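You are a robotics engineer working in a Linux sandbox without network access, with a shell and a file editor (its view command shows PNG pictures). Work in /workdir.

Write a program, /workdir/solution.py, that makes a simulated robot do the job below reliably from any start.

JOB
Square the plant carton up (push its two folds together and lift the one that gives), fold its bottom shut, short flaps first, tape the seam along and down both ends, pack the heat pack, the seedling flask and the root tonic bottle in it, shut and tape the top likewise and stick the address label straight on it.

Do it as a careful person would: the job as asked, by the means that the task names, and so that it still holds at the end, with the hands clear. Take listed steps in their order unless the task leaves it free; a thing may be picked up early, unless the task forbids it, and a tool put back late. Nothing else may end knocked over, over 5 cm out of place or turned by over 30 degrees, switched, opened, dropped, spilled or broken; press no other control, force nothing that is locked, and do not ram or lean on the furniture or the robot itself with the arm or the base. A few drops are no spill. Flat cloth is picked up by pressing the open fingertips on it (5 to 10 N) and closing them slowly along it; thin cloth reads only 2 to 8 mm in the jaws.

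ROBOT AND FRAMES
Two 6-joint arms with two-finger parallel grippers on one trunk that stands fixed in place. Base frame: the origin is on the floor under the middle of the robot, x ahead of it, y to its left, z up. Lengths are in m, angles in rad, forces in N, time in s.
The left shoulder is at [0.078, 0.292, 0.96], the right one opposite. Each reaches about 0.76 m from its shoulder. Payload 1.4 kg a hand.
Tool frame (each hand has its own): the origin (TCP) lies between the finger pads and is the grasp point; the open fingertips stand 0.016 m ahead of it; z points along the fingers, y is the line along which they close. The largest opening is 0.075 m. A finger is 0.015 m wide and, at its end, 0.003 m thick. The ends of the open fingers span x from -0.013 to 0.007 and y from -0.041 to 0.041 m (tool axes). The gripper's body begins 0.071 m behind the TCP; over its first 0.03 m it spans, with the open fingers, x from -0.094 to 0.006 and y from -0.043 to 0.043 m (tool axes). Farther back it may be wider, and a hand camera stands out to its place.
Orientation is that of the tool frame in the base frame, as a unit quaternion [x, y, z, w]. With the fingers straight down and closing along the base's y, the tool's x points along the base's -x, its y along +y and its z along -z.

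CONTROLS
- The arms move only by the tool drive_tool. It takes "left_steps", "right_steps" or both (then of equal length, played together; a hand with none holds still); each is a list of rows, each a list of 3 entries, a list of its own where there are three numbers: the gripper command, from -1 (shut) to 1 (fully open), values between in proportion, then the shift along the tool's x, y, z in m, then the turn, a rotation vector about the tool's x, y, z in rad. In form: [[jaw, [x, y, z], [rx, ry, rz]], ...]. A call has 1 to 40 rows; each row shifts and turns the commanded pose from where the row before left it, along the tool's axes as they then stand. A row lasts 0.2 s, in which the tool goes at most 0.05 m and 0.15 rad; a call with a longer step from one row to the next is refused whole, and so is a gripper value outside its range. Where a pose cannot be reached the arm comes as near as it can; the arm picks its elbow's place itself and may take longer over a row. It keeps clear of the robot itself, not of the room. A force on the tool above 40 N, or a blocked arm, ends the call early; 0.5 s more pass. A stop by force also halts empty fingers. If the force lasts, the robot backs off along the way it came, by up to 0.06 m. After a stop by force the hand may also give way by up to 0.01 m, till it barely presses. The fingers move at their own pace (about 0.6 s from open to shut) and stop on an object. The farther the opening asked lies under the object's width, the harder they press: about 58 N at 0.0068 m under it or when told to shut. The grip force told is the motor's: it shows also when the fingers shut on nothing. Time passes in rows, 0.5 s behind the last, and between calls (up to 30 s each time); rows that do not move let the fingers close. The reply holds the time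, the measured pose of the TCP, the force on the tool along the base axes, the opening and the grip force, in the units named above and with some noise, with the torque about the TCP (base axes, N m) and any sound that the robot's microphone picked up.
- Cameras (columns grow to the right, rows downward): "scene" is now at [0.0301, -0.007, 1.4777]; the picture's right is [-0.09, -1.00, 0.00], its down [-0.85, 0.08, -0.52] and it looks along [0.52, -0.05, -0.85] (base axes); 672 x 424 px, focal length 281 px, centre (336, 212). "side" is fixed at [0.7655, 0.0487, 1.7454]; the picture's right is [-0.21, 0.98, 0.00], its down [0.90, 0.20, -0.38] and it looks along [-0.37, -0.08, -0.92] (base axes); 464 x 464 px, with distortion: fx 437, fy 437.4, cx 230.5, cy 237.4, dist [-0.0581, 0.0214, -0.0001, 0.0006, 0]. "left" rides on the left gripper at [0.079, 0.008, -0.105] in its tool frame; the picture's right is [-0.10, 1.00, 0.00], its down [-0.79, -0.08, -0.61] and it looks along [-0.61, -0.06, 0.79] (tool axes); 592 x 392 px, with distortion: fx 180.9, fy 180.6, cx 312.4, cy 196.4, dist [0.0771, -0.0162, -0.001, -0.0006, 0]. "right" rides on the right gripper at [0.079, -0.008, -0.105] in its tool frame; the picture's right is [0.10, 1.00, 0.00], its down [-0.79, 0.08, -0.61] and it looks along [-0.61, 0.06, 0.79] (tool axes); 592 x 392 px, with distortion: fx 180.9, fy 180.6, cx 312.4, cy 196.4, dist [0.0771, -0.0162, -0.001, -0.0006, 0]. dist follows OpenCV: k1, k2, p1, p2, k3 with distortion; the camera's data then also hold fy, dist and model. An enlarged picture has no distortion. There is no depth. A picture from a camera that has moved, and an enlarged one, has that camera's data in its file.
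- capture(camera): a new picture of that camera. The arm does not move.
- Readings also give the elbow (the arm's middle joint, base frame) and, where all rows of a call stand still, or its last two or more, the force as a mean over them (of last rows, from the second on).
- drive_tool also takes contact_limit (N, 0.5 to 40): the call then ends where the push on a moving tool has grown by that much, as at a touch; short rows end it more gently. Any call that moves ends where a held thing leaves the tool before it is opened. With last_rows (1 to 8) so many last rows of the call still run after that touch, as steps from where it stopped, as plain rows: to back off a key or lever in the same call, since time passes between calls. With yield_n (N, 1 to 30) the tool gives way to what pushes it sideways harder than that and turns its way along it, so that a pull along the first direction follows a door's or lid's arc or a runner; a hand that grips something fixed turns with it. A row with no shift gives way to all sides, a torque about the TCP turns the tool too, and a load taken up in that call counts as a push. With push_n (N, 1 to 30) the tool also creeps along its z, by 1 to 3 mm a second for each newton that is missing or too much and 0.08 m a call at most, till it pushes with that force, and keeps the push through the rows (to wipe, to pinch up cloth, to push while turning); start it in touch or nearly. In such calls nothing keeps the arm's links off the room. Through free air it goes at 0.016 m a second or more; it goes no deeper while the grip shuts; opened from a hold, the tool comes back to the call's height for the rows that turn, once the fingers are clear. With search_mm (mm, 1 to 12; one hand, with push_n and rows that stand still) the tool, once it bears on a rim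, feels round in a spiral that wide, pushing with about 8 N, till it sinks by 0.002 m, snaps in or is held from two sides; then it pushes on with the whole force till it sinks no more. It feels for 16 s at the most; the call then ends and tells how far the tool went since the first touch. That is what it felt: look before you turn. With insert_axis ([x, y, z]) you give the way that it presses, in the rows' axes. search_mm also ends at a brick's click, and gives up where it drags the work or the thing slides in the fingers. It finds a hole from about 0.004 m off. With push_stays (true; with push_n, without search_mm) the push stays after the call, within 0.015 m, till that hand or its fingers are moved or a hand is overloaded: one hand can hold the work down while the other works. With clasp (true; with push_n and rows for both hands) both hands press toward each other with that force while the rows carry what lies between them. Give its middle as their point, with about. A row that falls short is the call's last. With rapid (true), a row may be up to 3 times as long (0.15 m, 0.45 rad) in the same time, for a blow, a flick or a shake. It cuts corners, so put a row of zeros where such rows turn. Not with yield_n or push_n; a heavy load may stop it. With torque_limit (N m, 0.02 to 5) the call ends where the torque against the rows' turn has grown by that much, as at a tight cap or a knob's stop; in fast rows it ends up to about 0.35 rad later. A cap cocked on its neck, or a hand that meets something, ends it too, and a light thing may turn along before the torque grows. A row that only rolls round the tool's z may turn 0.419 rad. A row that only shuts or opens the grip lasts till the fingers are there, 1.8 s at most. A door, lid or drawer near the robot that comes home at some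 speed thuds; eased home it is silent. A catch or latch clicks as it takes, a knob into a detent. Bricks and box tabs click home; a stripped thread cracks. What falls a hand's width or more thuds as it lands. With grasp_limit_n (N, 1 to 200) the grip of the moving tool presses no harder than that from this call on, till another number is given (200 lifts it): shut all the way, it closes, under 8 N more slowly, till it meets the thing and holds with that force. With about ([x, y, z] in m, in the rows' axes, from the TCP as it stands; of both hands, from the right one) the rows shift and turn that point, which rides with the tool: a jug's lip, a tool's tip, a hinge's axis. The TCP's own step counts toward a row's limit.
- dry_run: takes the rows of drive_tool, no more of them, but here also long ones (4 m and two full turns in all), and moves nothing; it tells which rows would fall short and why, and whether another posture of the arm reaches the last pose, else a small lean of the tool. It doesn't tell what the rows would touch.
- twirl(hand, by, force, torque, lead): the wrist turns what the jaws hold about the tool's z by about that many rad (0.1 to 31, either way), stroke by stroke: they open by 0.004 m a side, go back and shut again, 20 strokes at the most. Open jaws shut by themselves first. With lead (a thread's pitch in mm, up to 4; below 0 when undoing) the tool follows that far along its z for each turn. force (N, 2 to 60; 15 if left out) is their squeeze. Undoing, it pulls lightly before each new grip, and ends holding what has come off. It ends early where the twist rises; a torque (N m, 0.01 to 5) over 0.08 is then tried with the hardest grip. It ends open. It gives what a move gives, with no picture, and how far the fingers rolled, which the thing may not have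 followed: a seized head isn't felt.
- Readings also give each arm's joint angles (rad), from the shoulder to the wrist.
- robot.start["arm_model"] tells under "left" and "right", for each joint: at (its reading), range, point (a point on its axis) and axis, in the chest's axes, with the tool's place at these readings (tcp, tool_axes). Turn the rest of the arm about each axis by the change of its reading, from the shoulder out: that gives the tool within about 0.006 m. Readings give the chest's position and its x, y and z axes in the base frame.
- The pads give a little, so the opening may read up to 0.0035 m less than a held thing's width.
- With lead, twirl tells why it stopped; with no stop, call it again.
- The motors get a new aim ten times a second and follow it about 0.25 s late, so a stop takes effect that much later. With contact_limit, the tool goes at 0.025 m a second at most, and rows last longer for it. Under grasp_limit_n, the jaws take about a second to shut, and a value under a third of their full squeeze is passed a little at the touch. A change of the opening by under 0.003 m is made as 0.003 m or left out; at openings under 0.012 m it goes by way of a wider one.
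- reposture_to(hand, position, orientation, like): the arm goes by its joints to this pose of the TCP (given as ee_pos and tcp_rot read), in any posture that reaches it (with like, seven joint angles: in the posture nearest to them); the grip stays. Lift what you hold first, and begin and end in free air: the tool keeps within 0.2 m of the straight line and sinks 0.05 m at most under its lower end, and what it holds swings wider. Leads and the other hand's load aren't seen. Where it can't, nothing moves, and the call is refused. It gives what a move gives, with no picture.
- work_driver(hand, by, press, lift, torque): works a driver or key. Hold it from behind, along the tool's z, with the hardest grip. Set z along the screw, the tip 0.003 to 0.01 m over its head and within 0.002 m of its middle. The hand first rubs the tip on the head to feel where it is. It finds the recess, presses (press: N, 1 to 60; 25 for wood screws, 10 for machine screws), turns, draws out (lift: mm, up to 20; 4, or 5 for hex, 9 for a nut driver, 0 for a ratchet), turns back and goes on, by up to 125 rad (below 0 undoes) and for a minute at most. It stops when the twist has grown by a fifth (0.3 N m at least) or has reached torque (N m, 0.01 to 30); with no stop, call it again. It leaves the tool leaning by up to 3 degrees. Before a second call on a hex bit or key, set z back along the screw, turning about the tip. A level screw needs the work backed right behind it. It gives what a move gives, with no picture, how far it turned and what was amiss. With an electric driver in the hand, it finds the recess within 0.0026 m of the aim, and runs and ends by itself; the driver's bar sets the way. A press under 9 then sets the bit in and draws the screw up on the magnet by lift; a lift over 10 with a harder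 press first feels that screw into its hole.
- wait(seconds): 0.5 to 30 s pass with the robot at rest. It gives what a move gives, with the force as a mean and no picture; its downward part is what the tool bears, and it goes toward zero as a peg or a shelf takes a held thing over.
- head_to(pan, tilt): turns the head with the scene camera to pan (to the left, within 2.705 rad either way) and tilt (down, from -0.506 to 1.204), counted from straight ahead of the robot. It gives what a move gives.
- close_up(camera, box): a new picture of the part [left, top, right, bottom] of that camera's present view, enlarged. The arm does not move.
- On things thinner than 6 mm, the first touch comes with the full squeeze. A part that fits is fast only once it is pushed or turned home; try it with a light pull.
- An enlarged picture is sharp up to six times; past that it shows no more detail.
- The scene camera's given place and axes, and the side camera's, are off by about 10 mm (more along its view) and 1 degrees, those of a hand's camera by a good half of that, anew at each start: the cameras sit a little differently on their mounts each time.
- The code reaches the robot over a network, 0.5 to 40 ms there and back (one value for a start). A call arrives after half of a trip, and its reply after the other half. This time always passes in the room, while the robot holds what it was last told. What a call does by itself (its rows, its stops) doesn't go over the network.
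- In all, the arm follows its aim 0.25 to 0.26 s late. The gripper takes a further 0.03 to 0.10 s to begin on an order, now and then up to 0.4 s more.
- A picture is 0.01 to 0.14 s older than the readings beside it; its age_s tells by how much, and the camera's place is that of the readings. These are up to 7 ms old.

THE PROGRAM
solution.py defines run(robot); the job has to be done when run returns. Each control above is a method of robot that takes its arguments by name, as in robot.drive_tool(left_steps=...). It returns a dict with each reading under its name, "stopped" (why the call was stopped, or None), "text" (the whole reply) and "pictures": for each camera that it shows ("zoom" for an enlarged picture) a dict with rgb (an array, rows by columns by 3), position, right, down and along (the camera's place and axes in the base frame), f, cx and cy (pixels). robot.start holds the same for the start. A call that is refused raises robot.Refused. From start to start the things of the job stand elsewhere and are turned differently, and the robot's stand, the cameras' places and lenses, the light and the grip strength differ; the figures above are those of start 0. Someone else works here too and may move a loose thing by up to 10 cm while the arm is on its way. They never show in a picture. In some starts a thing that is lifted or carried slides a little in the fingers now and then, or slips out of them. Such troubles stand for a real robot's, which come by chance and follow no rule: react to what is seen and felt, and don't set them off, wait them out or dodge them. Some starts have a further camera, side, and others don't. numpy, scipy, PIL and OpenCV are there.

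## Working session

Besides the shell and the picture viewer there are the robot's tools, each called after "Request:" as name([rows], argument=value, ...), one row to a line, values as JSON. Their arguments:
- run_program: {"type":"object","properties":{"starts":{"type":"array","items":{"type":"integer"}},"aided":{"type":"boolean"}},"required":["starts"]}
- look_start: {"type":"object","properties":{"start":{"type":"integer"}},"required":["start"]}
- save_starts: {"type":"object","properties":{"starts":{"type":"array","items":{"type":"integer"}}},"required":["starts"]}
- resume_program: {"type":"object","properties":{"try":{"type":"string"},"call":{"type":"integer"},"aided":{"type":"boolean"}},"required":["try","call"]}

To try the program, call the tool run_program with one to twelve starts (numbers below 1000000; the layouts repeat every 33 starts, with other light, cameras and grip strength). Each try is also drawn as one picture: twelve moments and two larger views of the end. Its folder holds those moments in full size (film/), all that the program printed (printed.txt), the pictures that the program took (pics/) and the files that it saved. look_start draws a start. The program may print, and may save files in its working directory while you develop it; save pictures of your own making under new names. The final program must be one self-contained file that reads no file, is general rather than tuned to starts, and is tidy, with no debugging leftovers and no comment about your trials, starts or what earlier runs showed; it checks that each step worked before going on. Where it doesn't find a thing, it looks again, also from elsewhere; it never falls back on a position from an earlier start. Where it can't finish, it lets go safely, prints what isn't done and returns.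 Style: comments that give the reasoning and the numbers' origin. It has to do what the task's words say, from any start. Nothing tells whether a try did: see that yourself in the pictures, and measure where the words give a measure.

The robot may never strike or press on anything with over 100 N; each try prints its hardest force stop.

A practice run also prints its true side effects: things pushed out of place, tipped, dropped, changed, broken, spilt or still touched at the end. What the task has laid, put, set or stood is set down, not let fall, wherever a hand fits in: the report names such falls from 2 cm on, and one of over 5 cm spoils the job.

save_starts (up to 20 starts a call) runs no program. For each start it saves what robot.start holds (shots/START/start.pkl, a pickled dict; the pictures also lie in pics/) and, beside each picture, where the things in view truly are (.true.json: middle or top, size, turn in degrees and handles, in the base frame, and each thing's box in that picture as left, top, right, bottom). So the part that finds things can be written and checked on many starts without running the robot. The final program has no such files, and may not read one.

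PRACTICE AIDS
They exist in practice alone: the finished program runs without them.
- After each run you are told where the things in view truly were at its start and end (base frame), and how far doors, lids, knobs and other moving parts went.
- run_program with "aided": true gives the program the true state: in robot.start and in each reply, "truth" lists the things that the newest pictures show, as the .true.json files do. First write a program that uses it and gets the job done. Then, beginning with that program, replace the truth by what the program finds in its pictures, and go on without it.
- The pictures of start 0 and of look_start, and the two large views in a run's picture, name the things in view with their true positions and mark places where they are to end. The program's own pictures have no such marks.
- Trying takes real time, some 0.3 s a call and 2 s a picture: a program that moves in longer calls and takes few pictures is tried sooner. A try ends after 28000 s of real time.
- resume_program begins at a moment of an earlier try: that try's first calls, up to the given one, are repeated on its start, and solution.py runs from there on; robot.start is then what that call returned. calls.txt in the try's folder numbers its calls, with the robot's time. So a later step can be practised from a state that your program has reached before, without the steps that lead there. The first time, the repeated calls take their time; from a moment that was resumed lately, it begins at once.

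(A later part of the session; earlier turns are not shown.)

View /tmp/a.png

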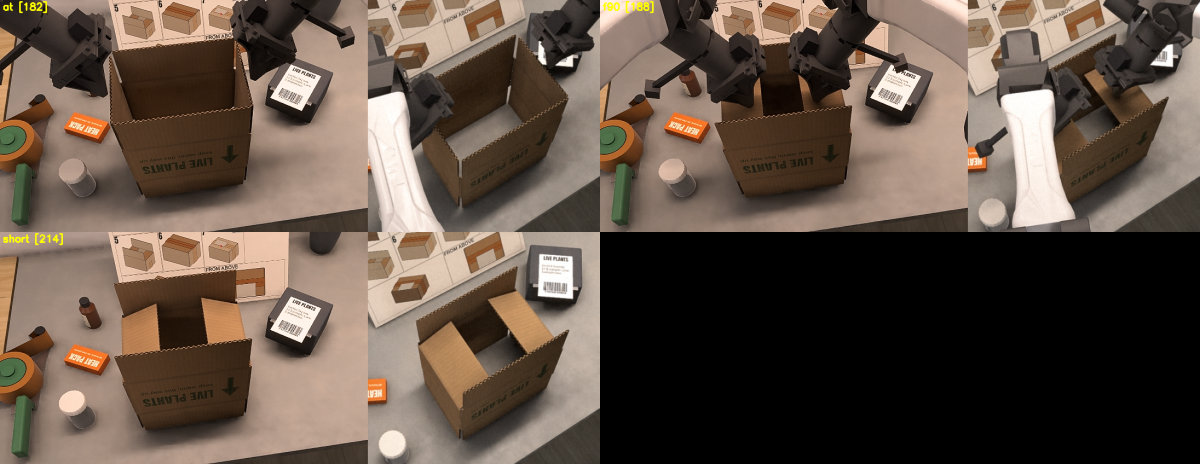

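```bash
cd /workdir; wc -l src/*.py; ls exp
```

```text
  142 src/a_kin.py
  193 src/b_rig.py
  208 src/c_see.py
   85 src/d_room.py
  101 src/dev.py
  173 src/e_cal.py
  152 src/f_carton.py
  112 src/g_job.py
  280 src/h_square.py
   99 src/i_turn.py
   76 src/j_fold.py
    7 src/x_job.py
 1628 total
e1.py
e10.py
e11.py
e12.py
e13.py
e14.py
e15.py
e16.py
e17.py
e18.py
e19.py
e2.py
e20.py
e21.py
e22.py
e23.py
e24.py
e25.py
e26.py
e27.py
e28.py
e29.py
e3.py
e30.py
e31.py
e32.py
e4.py
e5.py
e6.py
e7.py
e8.py
e9.py
gunkin.py
m1.py
```

```bash
cd /workdir; cat src/f_carton.py src/j_fold.py src/x_job.py; cat exp/e32.py
```

```text
# ---------------------------------------------------------------- the carton

END, SIDE_WALL, RIM = LENGTH / 2 + BOARD, WIDTH / 2 + BOARD, HEIGHT / 2 + BOARD / 2     # outer half sizes when shut
TOP, BOTTOM = 1, -1
FRONT, RIGHT, BACK, LEFT = range(4)
LYING = np.column_stack([EY, UP, EX])       # the carton's axes as it lies at first, its bottom toward the robot


class Carton:
    """Four walls hinged into a loop, with a flap at each end of each.

    T is its middle: x along the long walls, y from the front wall to the back wall, z toward the top flaps.
    angle is 0 when flat and a right angle when square; flaps[end] holds how far each flap is folded in.
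    """

    def __init__(self, R, xy, angle=math.pi / 2, flaps=None):
        self.angle = angle
        self.flaps = {TOP: np.zeros(4), BOTTOM: np.zeros(4)} if flaps is None else {e: f.copy() for e, f in flaps.items()}
        self.T = pose((*xy[:2], 0.0), R)
        self.T[2, 3] = TABLE - self.plates()[..., 2].min()

    def hinges(self):
        """The four creases between the walls, from the left fold round by the front wall."""
        rise = WIDTH / 2 * vec(-math.cos(self.angle), math.sin(self.angle), 0)
        return np.array([s * LENGTH / 2 * EX + r * rise for s, r in ((1, -1), (-1, -1), (-1, 1), (1, 1))])

    def plates(self):
        """The eight corners of each wall and flap."""
        hinges, out = self.hinges(), []
        for i in range(4):
            a, b = hinges[i], hinges[(i + 1) % 4]
            along = unit(b - a)
            normal = vec(-along[1], along[0], 0)
            short = BOARD * (i % 2)                     # the short flaps hinge one board lower, and are longer
            ends = np.array([a, b]) + BOARD / 2 * normal
            out.append((ends, -(HEIGHT / 2 - short) * UP, (HEIGHT - 2 * short) * UP, normal))
            for end in (TOP, BOTTOM):
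                c, s = math.cos(self.flaps[end][i]), math.sin(self.flaps[end][i])
                out.append((ends + 0.003 * np.array([along, -along]), end * (HEIGHT / 2 - short) * UP,
                            (FLAP + short) * (end * c * UP - s * normal), c * normal + end * s * UP))
        ends, start, reach, normal = (np.array(a) for a in zip(*out))
        corner = (ends[:, :, None, None] + start[:, None, None, None] + vec(0, 1)[:, None, None] * reach[:, None, None, None]
                  + vec(-1, 1)[:, None] * BOARD / 2 * normal[:, None, None, None])
        return apply(self.T, corner.reshape(12, 8, 3))

    def gaps(self, balls):
        """Each ball's distance from the nearest wall or flap."""
        plates = self.plates()
        axes = np.stack([plates[:, i] - plates[:, 0] for i in (4, 2, 1)], 1)
        size = np.linalg.norm(axes, axis=2)
        p = np.einsum("pij,pbj->pbi", axes / size[..., None], balls[:, :3] - plates.mean(1)[:, None])
        return np.linalg.norm(np.maximum(np.abs(p) - size[:, None] / 2, 0), axis=2).min(0) - balls[:, 3]

    def moved(self, T):
        """The same carton with its middle at T, on the table or not."""
        other = copy.copy(self)
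        other.T = T
        return other

    def changed(self, shift=(0, 0), turn=0.0, angle=0.0):
        return Carton(rot(UP, turn) @ self.T[:3, :3], self.T[:2, 3] + shift, self.angle + angle, self.flaps)

    def hull(self):
        p = apply(inv(self.T), self.plates().reshape(-1, 3))
        return Thing(self.T @ pose((p.max(0) + p.min(0)) / 2), (p.max(0) - p.min(0)) / 2)

    def as_flat(self):
        """While it lies on its front wall: the frame that it would have if it fell flat."""
        R = self.T[:3, :3] @ LYING.T
        p = apply(self.T, self.hinges()[0]) - FLAT_HALF[1] * R[:, 1]
        return pose((*p[:2], TABLE), R)


def lying(C, angle):
    """The carton opened by angle from its flat place C."""
    return Carton(C[:3, :3] @ LYING, apply(C, (0, WIDTH / 2 * (1 - math.cos(angle)), 0)), angle)


def covered(view, balls, margin):
    """The pixels that these balls may hide."""
    mask = np.zeros(view.rgb.shape[:2], np.uint8)
    depth = apply(inv(view.T), balls[:, :3])[:, 2]
    for uv, d, r in zip(view.project(balls[:, :3]), depth, balls[:, 3]):
        if d > 0.02 and np.abs(uv).max() < 5000:
            cv2.circle(mask, (int(uv[0]), int(uv[1])), int(view.f[0] * (r + margin) / d), 1, -1)
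    return mask > 0


def card_evidence(view, arms):
    """1 where the picture shows card, lit or shaded, -1 where not, and 0 where an arm may hide it."""
    h, s, v = hsv_of(view.rgb)
    card = np.clip((s - 0.33) / 0.1, -1, 1)
    card = np.minimum(card, np.clip((16 - np.abs(h - 31)) / 4, -1, 1))
    card = np.minimum(card, np.clip((v - 0.05) / 0.03, -1, 1))
    card[(s > 0.76) & (v > 0.4)] = -1       # the heat pack's orange
    card[covered(view, arms, 0.03) & (card < 0)] = 0
    return card


def outline(view, plates, shrink=1):
    mask = np.zeros((int(view.size[1]) // shrink, int(view.size[0]) // shrink), np.uint8)
    for uv in view.project(plates):
        points = np.round(((uv + 0.5) / shrink - 0.5) * 16).astype(np.int32)
        cv2.fillConvexPoly(mask, cv2.convexHull(points), 1, cv2.LINE_8, 4)
    return mask


def climb(score, x, steps, rounds):
    """Pattern search: try each step both ways, then halve the steps."""
    x, steps = np.array(x, float), np.array(steps, float)
    best = score(x)
    for _ in range(rounds):
        for _ in range(12):
            before = best
            for step in steps:
                for sign in (1, -1):
                    value = score(x + sign * step)
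                    if value > best:
                        x, best = x + sign * step, value
                        break
            if best == before:
                break
        steps = steps / 2
    return x, best


def fit_carton(view, hidden, guess, shear=False, far=False):
    """The carton whose outline covers most card, and the share of that outline that shows card."""
    evidence = card_evidence(view, hidden)

    def made(x):
        return guess.changed(x[:2], x[2], x[3])

    def scorer(shrink):
        small = cv2.resize(evidence, None, fx=1 / shrink, fy=1 / shrink, interpolation=cv2.INTER_AREA)
        return lambda x: float(small[:int(view.size[1]) // shrink, :int(view.size[0]) // shrink]
                               [outline(view, made(x).plates(), shrink) > 0].sum())

    along = guess.T[:2, 0]
    steps = [(0.01, 0, 0, 0), (0, 0.01, 0, 0), (0, 0, 0.08, 0)]
    if shear:       # either long wall may be the one that is best seen
        steps += [(0, 0, 0, 0.1), (*(0.0075 * along), 0, 0.1), (*(-0.0075 * along), 0, 0.1)]
    starts = [np.zeros(4)]
    if far:
        starts += [vec(a, b, 0, 0) for a in (-0.07, 0, 0.07) for b in (-0.07, 0, 0.07) if a or b]
    coarse = scorer(1 if far else 2)
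    x = max((climb(coarse, x, steps, 2) for x in starts), key=lambda r: r[1])[0]
    carton = made(climb(scorer(1), x, np.array(steps) / 4, 3)[0])
    seen = evidence[(outline(view, carton.plates()) > 0) & (evidence != 0)]
    return carton, (np.mean(seen > 0) if len(seen) > 300 else 0.0)


# ---------------------------------------------------------- folding the flaps

SHORT_FLAPS, LONG_FLAPS = (RIGHT, LEFT), (FRONT, BACK)


def upper_end(carton):
    return TOP if carton.T[2, 2] > 0 else BOTTOM


def with_flaps(carton, flaps, angle):
    """The carton with these of its upper flaps folded in by angle."""
    other = copy.copy(carton)
    other.flaps = {end: f.copy() for end, f in carton.flaps.items()}
    other.flaps[upper_end(carton)][list(flaps)] = angle
    return other


def flap_frame(carton, flap):
    """At the middle of an upper flap's crease: x toward the middle of the carton, z up."""
    hinges = apply(carton.T, carton.hinges())
    a, b = hinges[flap], hinges[(flap + 1) % 4]
    inward = unit(np.cross(b - a, UP))
    inward *= np.sign(inward @ (carton.T[:3, 3] - a))
    return pose((a + b) / 2 - BOARD / 2 * inward + (HEIGHT / 2 - BOARD * (flap % 2)) * UP,
                np.column_stack([inward, np.cross(UP, inward), UP]))


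def flap_point(angle, radius, along=0.0):
    """In the flap's frame: a point on its outer face, and the direction in which a push there folds it."""
    push = vec(math.cos(angle), 0, -math.sin(angle))
    return vec(radius * math.sin(angle), along, radius * math.cos(angle)) - BOARD / 2 * push, push


def pointing(heading, slope, roll):
    """Tool axes with the fingers toward heading and down by slope; at roll 0 the camera is on top."""
    return rot(UP, heading) @ rot(EY, slope) @ frame(EX, -EY) @ rot(UP, roll)


def flap_way(F, angles, radius, along, heading, slope, roll):
    return [F @ tip_pose(flap_point(a, radius, along)[0], pointing(heading, slope, roll)) for a in angles]


FLAP_HOLDS = [np.radians((heading, slope, roll)) for slope in (55, 40, 70) for heading in (0, -30, 30, -60, 60, -85, 85)
              for roll in (0, 180, -90, 90)]


class Folding(Turning):
    """Opposite flaps are folded together, one by each hand, so that the light carton is neither slid nor tipped."""

    def plan_fold(self, flaps, end, radius):
        angles, best = np.linspace(0, end, 4), (-1.0, None)
        states = [with_flaps(self.carton, flaps, a) for a in angles]
        for order in (flaps, flaps[::-1]):
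            frames = [flap_frame(self.carton, flap) for flap in order]
            if frames[0][1, 0] > 0.5:
                continue
            i, k, room = self.best_ways({arm: [flap_way(F, angles, radius, 0.0, *hold) for hold in FLAP_HOLDS]
                                         for arm, F in zip(self.rig.arms, frames)}, states, dict.fromkeys(self.rig.arms, 0.0))
            note("fold", order, np.degrees(FLAP_HOLDS[i or 0]), np.degrees(FLAP_HOLDS[k or 0]), room)
            if room > best[0]:
                best = (room, dict(zip(self.rig.arms, zip(frames, (FLAP_HOLDS[i], FLAP_HOLDS[k])))))
        return best

    def fold_to(self, holds, angles, radius, force):
        return self.rig.play({arm: flap_way(F, angles, radius, 0.0, *hold) for arm, (F, hold) in holds.items()},
                             {arm: [force * F[:3, :3] @ flap_point(a, radius)[1] for a in angles] for arm, (F, _) in holds.items()})

    def reach_flaps(self, holds, radius):
        for arm, (F, hold) in holds.items():
            arm.jaw, arm.push_at = SHUT, TIP_MIDDLE
            self.travel(arm, flap_way(F, [rad(-25)], radius, 0.0, *hold)[0])
        self.fold_to(holds, np.radians((-18, -12)), radius, 0)
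        for arm in holds:
            arm.settle(0.002)


class Job(Folding):
    def __init__(self, robot):
        self.rig = Rig(robot)
        self.eyes = Eyes(self.rig)
        Room.__init__(self, self.rig)
def main(w):
    rig,eyes=w.rig,w.eyes
    L,R=arms=rig.arms
    r=0.06
    room,holds=w.plan_fold(SHORT_FLAPS,rad(115),r)
    w.reach_flaps(holds,r);snap(rig,'at',p=(0.48,0,0.9))
    def T(tag): rig.picture('scene');tr(rig,tag)
    a0=-10
    for a in (45,90,105,120):
        w.fold_to(holds,np.radians(np.arange(a0,a+1,5)),r,1.0);T('at %d'%a);st('')
        if a==45: a0=45;continue
        if a==90: snap(rig,'f90',p=(0.48,0,0.9))
        rig.call('wait',seconds=5);T('held')
        w.fold_to(holds,np.radians(np.arange(a,a-61,-10)),r,0);T('off');rig.call('wait',seconds=8);T('later');a0=a-60
    w.park();snap(rig,'short',p=(0.48,0,0.9));tr(rig);ckpt(w,'short')
```

```bash
cd /workdir; cat src/b_rig.py src/d_room.py src/g_job.py
```

```text
# ------------------------------------------------------------------- motion

HANDS = ("left", "right")
OPEN, SHUT = 1.0, -1.0
MAX_OPENING = 0.075
TIP = 0.016                                 # the fingertips' place along the tool's z
STIFFNESS = vec(80, 80, 80, 12, 12, 12)     # N m per rad: each joint's torque over its lag, from the readings
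LAG = vec(0.004, 0.011, 0.009, 0.010, 0.010, 0.008)     # rad by which friction holds each joint back


class Failed(Exception):
    """A step did not work and cannot be put right."""


def jaw_for(width):
    return float(np.clip(2 * width / MAX_OPENING - 1, -1, 1))


def line(A, B, step=0.03, turn=0.12):
    """Poses from A (left out) to B, no more than step (m) and turn (rad) apart."""
    d, a = apart(A, B)
    n = max(1, math.ceil(max(d / step, a / turn) - 1e-6))
    return [blend(A, B, (i + 1) / n) for i in range(n)]


def through(A, ways, step=0.03, turn=0.12):
    out = []
    for B in ways:
        out += line(A, B, step, turn)
        A = B
    return out


class Arm:
    """One arm, steered by true tool poses in the base frame.

    The motors' readings differ from true poses by the joints' zero offsets and a shift of the whole arm.
    The joints are soft springs with friction, so the command is the aim plus what each joint will lag by:
    its friction, the load's weight and the push that is wanted.
    """

    def __init__(self, rig, hand):
        self.rig, self.hand = rig, hand
        self.offset, self.shift = np.zeros(6), np.zeros(3)
        self.jaw = jaw_for(self.opening())
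        self.weight, self.weight_at = 0.0, np.zeros(3)
        self.push_at = vec(0, 0, TIP)       # where in the tool frame a push acts
        self.restart()

    def restart(self):
        """Take the arm to be told just where it is, as at the start and after a stop."""
        self.told, self.aim = self.motor_pose(), self.read()
        self.lead, self.trim = np.zeros(6), np.zeros(6)
        self.push = np.zeros(3)

    def motor_pose(self):
        reply = self.rig.reply
        return pose(reply[self.hand + "_ee_pos"], Rotation.from_quat(reply[self.hand + "_tcp_rot"]).as_matrix())

    def joints(self):
        return ik(self.hand, self.motor_pose())[0]

    def tool_at(self, q):
        return shifted(fk(self.hand, q + self.offset), self.shift)

    def read(self):
        return self.tool_at(self.joints())

    def solve(self, T):
        """The motors' angles for a true pose, and their margin to the joints' ends."""
        q, margin = ik(self.hand, shifted(T, -self.shift), self.offset)
        return q - self.offset, margin

    def margin(self, T):
        return self.solve(T)[1]

    def set_offset(self, offset, shift):
        q = self.solve(self.aim)[0]
        self.offset, self.shift = offset, shift
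        self.aim = self.tool_at(q)

    def opening(self):
        return self.rig.reply[self.hand + "_opening"]

    def force(self):
        return np.array(self.rig.reply[self.hand + "_contact_force"])

    def command(self, T, push):
        """Take T as the next aim; returns the motor pose to ask for."""
        q = self.solve(T)[0]
        change = q - self.solve(self.aim)[0]
        self.aim = T
        self.lead = np.clip(self.lead + 10 * change, -LAG, LAG)
        self.trim = self.trim * math.exp(-np.linalg.norm(change) / 0.5)     # a trim holds near its posture only
        tool, points, axes = chain(self.hand, q + self.offset)
        moment = (np.cross(apply(tool, self.push_at) - points, push)
                  + np.cross(apply(tool, self.weight_at) - points, self.weight * UP))
        q = q + self.lead + self.trim + np.sum(axes * moment, 1) / STIFFNESS
        return fk(self.hand, np.clip(q, Q_LOW + 0.005, Q_HIGH - 0.005))

    def move(self, *ways, step=0.03, turn=0.12, push=None, **options):
        """Along straight lines; the push (N, base axes) changes evenly to the one given, or to none."""
        return self.rig.play({self: through(self.aim, ways, step, turn)}, {self: push}, **options)

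    def move_by(self, d, **options):
        return self.move(shifted(self.aim, d), **options)

    def arc(self, T, start=None):
        """The path to T that is straight in the joints; unlike a straight line it never leaves their range."""
        a, b = self.solve(self.aim if start is None else start)[0], self.solve(T)[0]
        fine = [self.tool_at(a + (b - a) * s) for s in np.linspace(0, 1, 21)]
        worst = np.max([apart(A, B) for A, B in zip(fine, fine[1:])], axis=0)
        n = max(1, math.ceil(20 * max(worst[0] / 0.035, worst[1] / 0.11)))
        return [self.tool_at(a + (b - a) * (i + 1) / n) for i in range(n)]

    def swing(self, T):
        return self.rig.play({self: self.arc(T)})

    def grip(self, jaw, force=None):
        self.jaw = jaw
        options = {} if force is None else {"grasp_limit_n": force}
        self.rig.play({self: [self.aim]}, {self: self.push}, **options)
        return self.opening()

    def settle(self, tolerance=0.001, tries=4):
        """In free air: trim each joint until the tool reads its aim."""
        for _ in range(tries):
            d, a = apart(self.read(), self.aim)
            if d < tolerance and a < 12 * tolerance:
                break
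            error = self.solve(self.aim)[0] - self.joints()
            off = np.abs(error) > tolerance * vec(1, 1, 1, 2, 2, 5)
            self.lead = np.where(off, 0.8 * LAG * np.sign(error), self.lead)
            self.trim = np.clip(self.trim + np.where(off, error, 0) * 0.9, -0.1, 0.1)
            self.rig.play({self: [self.aim]}, {self: self.push})


class Rig:
    """The robot with its two arms and its last readings."""

    def __init__(self, robot):
        self.robot = robot
        self.reply = robot.start
        self.left, self.right = self.arms = [Arm(self, hand) for hand in HANDS]

    def arm(self, hand):
        return self.left if hand == "left" else self.right

    def call(self, name, **args):
        reply = getattr(self.robot, name)(**args)
        if "left_ee_pos" in reply:
            self.reply = reply
        return reply

    def play(self, paths, pushes=None, **options):
        """Run each arm's poses, one a row, side by side. Returns why it stopped early, or None.

        drive_tool's rows count from the commanded pose, which the robot does not tell, so it is tracked here.
        """
        n, commands = max(len(p) for p in paths.values()), {}
        for arm, path in paths.items():
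            push = (pushes or {}).get(arm)
            push = np.zeros(3) if push is None else np.asarray(push, float)
            pushed = push if push.ndim == 2 else np.linspace(arm.push, push, n + 1)[1:]
            commands[arm] = [arm.told] + [arm.command(path[min(i, len(path) - 1)], pushed[i]) for i in range(n)]
            arm.push = pushed[-1]
        rows = {arm: [] for arm in paths}
        for i in range(n):
            parts = max(len(line(c[i], c[i + 1], 0.048, 0.145)) for c in commands.values())
            for arm, c in commands.items():
                D = [inv(blend(c[i], c[i + 1], k / parts)) @ blend(c[i], c[i + 1], (k + 1) / parts) for k in range(parts)]
                rows[arm] += [[arm.jaw, d[:3, 3].tolist(), rotvec(d[:3, :3]).tolist()] for d in D]
                arm.told = c[i + 1]
        for first in range(0, len(rows[arm]), 40):
            reply = self.call("drive_tool", **{a.hand + "_steps": r[first:first + 40] for a, r in rows.items()}, **options)
            why = reply["stopped"] or ("out of reach" if "out of reach" in reply["text"] else None)
            if why:
                for arm in paths:
                    arm.restart()
                return why
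        return None

    def move_both(self, left, right, step=0.03, turn=0.12, pushes=(None, None), **options):
        goals = dict(zip(self.arms, (left, right)))
        n = max(len(line(arm.aim, T, step, turn)) for arm, T in goals.items())
        return self.play({arm: [blend(arm.aim, T, (i + 1) / n) for i in range(n)] for arm, T in goals.items()},
                         dict(zip(self.arms, pushes)), **options)

    def picture(self, camera, box=None):
        if box is None:
            return self.call("capture", camera=camera)["pictures"][camera]
        return self.call("close_up", camera=camera, box=[int(round(v)) for v in box])["pictures"]["zoom"]

# ----------------------------------------------------------------- clearance
# The gripper's outline was measured in enlarged pictures. Each finger is a wedge, straight along the
# tool's +x side, where the camera stands out on its stalk.

FINGER = ((0.016, -0.003, 0.008, 0.003), (0.005, -0.014, 0.009, 0.004), (-0.006, -0.025, 0.010, 0.006),
          (-0.023, -0.043, 0.010, 0.015), (-0.040, -0.062, 0.010, 0.025), (-0.052, -0.090, 0.010, 0.028),
          (-0.066, -0.090, 0.010, 0.030))  # z, from x, to x, thickness


def hand_balls(opening):
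    """Balls (x, y, z, radius) in the tool frame that stand for the gripper."""
    balls = [(x, s * (opening / 2 + y), z, 0.0) for z, x0, x1, thick in FINGER for s in (-1, 1) for y in (0, thick)
             for x in np.linspace(x0, x1, 2 + int((x1 - x0) / 0.03))]
    balls += [(x, y, -0.077, 0.010) for x in (-0.085, -0.057, -0.028, 0.0) for y in (-0.035, -0.012, 0.012, 0.035)]
    balls += [(-0.044, 0, z, 0.031) for z in (-0.10, -0.125)] + [(-0.08, 0, -0.098, 0.014)]
    balls += [(x, 0, -0.122, 0.008) for x in (-0.005, 0.012, 0.029, 0.046, 0.063)] + [(0.087, 0, -0.117, 0.021)]
    return np.array(balls)


def arm_balls(hand, q):
    """Balls that stand for the wrist's motors and the two links."""
    _, (_, shoulder, elbow, pitch, wrist, _), axes = chain(hand, q)
    balls = [(*wrist, 0.042), (*pitch, 0.045)] + [(*(wrist + 0.04 * axes[4]), 0.04)]
    balls += [(*(pitch + (elbow - pitch) * s), 0.045) for s in np.arange(1, 6) / 5]
    return np.array(balls + [(*(elbow + (shoulder - elbow) * s), 0.05) for s in (0.25, 0.5, 0.75)])


def placed_balls(T, balls):
    return np.column_stack([apply(T, balls[:, :3]), balls[:, 3]])


def body_balls(hand, T, opening):
    return np.vstack([placed_balls(T, hand_balls(opening)), arm_balls(hand, ik(hand, T)[0])])


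def balls_gap(a, b):
    return (np.linalg.norm(a[:, None, :3] - b[:, :3], axis=2) - a[:, 3:] - b[:, 3]).min()


class Thing:
    """A box, or an upright cylinder, about the pose T."""

    def __init__(self, T, half, is_round=False):
        self.T, self.half, self.is_round = T, np.asarray(half, float), is_round

    def gap(self, balls):
        p = np.abs((balls[:, :3] - self.T[:3, 3]) @ self.T[:3, :3])
        if self.is_round:
            p = np.column_stack([np.hypot(p[:, 0], p[:, 1]) - self.half[0], p[:, 2] - self.half[2]])
        else:
            p = p - self.half
        return (np.linalg.norm(np.maximum(p, 0), axis=1) + np.minimum(p.max(1), 0) - balls[:, 3]).min()

    def rim(self):
        """Points round its upper edge."""
        if self.is_round:
            return placed_balls(self.T, np.array([(math.cos(a), math.sin(a), 1, 0) for a in np.arange(16) * math.pi / 8]) * (*self.half, 0))
        return self.footprint() + vec(0, 0, self.half[2], 0)

    def footprint(self):
        """Balls along its outline, at half its height."""
        if self.is_round:
            return np.array([[*self.T[:3, 3], self.half[0]]])
        s = np.linspace(-1, 1, 9)
        return placed_balls(self.T, np.array([(a, b, 0, 0) for a in s for b in s if 1 in (abs(a), abs(b))]) * (*self.half, 0))


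# The robot's own platform, head pole and arm columns, fitted to what dry_run refuses.
OWN_BODY = [Thing(pose((0.0, 0.0, 0.75)), (0.16, 0.48, 0.10)), Thing(pose((0.0, 0.0, 1.1)), (0.045, 0.045, 0.5), True)]
OWN_COLUMNS = [Thing(pose((BASE_X, s * BASE_Y, 0.9)), (0.045, 0.045, 0.13), True) for s in (1, -1)]


def own_gap(balls):
    return min(clearance(balls, OWN_BODY), clearance(balls[:-4], OWN_COLUMNS))      # the last balls are the upper arm


def clearance(balls, things):
    return min((t.gap(balls) for t in things), default=1.0)


def tip_pose(point, R, at=(0.002, 0.0, TIP)):
    """The tool pose with axes R whose point at (the shut fingertips, unless given) lies at point."""
    return pose(point - R @ np.asarray(at, float), R)



# ---------------------------------------------------------- moving about safely

class Room:
    """What stands where, and ways for the arms that keep off it."""

    def __init__(self, rig):
        self.rig = rig
        self.things = {}
        self.held = {hand: np.zeros((0, 4)) for hand in HANDS}      # balls in the tool frame for what a hand carries

    def other(self, arm):
        return self.rig.right if arm is self.rig.left else self.rig.left

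    def balls(self, arm, T=None, opening=None):
        T = arm.aim if T is None else T
        opening = max(arm.opening(), (arm.jaw + 1) / 2 * MAX_OPENING) if opening is None else opening
        return np.vstack([placed_balls(T, self.held[arm.hand]), body_balls(arm.hand, T, opening)])

    def hiding(self):
        return np.vstack([self.balls(arm, arm.read()) for arm in self.rig.arms])

    def gaps(self, arm, T, skip=(), opening=None, beside=None):
        """The room (m) that the arm has at T: to its joints' ends, the robot's body, the other arm and each thing."""
        balls = self.balls(arm, T, opening)
        gaps = [arm.margin(T) / 8, own_gap(balls) - 0.015]
        if "arm" not in skip:
            gaps.append(balls_gap(balls, self.balls(self.other(arm)) if beside is None else beside))
        if "table" not in skip:
            gaps.append((balls[:, 2] - balls[:, 3]).min() - TABLE)
        return vec(*gaps, *(t.gap(balls) for name, t in self.things.items() if name not in skip))

    def gap(self, *args):
        return self.gaps(*args).min()

    def travel(self, arm, T, skip=()):
        """Swing to T, by way of other poses if the direct way comes nearer to anything than its two ends do."""
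        if arm.margin(T) < -0.02:
            raise Failed("the %s arm cannot reach where it has to go" % arm.hand)
        start, beside, rng = arm.aim, self.balls(self.other(arm)), np.random.default_rng(0)
        ends = np.minimum(self.gaps(arm, start, skip), self.gaps(arm, T, skip))
        need = np.minimum(ends - 0.003, np.r_[0.01, 0.015, 0.045, [0.03] * (len(ends) - 3)])
        lifts = [vec(*d) for d in ((0, 0, 0.06), (0, 0, 0.12), (-0.04, 0, 0.2), (-0.04, 0.08 * SIDE[arm.hand], 0.06))]
        routes = [[]] + [[shifted(P, d)] for d in lifts for P in (T, start)]
        routes += [[shifted(start, a), shifted(T, b)] for a in lifts for b in lifts]
        routes += [[shifted(start, d), PARK[arm.hand], shifted(T, d)] for d in lifts]
        a, b = arm.solve(start)[0], arm.solve(T)[0]
        routes += [[arm.tool_at(q + rng.normal(0, 0.35, 6) - vec(0, 0.2, 0, 0, 0, 0)) for q in middles]
                   for middles in [[(a + b) / 2]] * 40 + [[a, b]] * 80]
        best, way = -1.0, None
        for ways in routes:
            if any(arm.margin(P) < 0.05 for P in ways):
                continue
            path, spare = sum((arm.arc(B, A) for A, B in zip([start] + ways, ways + [T])), []), 0.0
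            for P in path:
                spare = min(spare, (self.gaps(arm, P, skip, None, beside) - need).min())
                if spare <= best:
                    break
            if spare > best:
                best, way = spare, path
            if best == 0:
                break
        if best < -0.015:
            raise Failed("the %s arm finds no free way" % arm.hand)
        why = self.rig.play({arm: way})
        if why:
            raise Failed("the %s arm was stopped on its way: %s" % (arm.hand, why))

    def park(self, *arms):
        for arm in arms or self.rig.arms:
            if apart(arm.aim, PARK[arm.hand])[0] > 0.02:
                self.travel(arm, PARK[arm.hand])

    def room_on(self, arm, way, cartons, opening, floor):
        """The least room along a way on which the fingertips, and nothing else, touch the carton.

        Near the tips the room is counted in proportion, as an angle. Gives up once it is under floor.
        """
        room = min(arm.margin(T) for T in way) / 8
        depth = (TIP - hand_balls(opening)[:, 2]) / 0.07
        for T, carton in zip(way, cartons):
            if room < floor:
                break
            gaps = carton.gaps(self.balls(arm, T, opening)[len(self.held[arm.hand]):])
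            gaps[:len(depth)] = np.where(depth > 0.2, gaps[:len(depth)] / np.clip(depth, 0.2, 1), 1)
            room = min(room, gaps.min(), self.gap(arm, T, ("arm", "carton"), opening))
        return room

    def best_ways(self, options, cartons, openings, enough=0.02):
        """Of each arm's ways (a pose for each of these states of the carton) the one, or the pair, with most room.

        The options come in the order of preference. Returns the index for each arm, and the room.
        """
        ranked = []
        for arm, ways in options.items():
            rooms, opening = [], openings[arm]
            for way in ways:
                rooms.append(min(enough, self.room_on(arm, way, cartons, opening, max(rooms, default=-1) - 0.012)))
                if rooms.count(enough) == 12:
                    break
            ranked.append([(i, rooms[i], [self.balls(arm, T, opening) for T in ways[i]])
                           for i in sorted(range(len(rooms)), key=lambda i: -rooms[i])[:12]])
        if len(ranked) == 1:
            return ranked[0][0][:2]
        best = (None, None, -1.0)
        for i, room_i, balls_i in ranked[0]:
            for k, room_k, balls_k in ranked[1]:
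                if min(room_i, room_k) > best[2]:
                    room = min(room_i, room_k, min(map(balls_gap, balls_i, balls_k)) - 0.015)
                    best = max(best, (i, k, room), key=lambda b: b[2])
        return best
```

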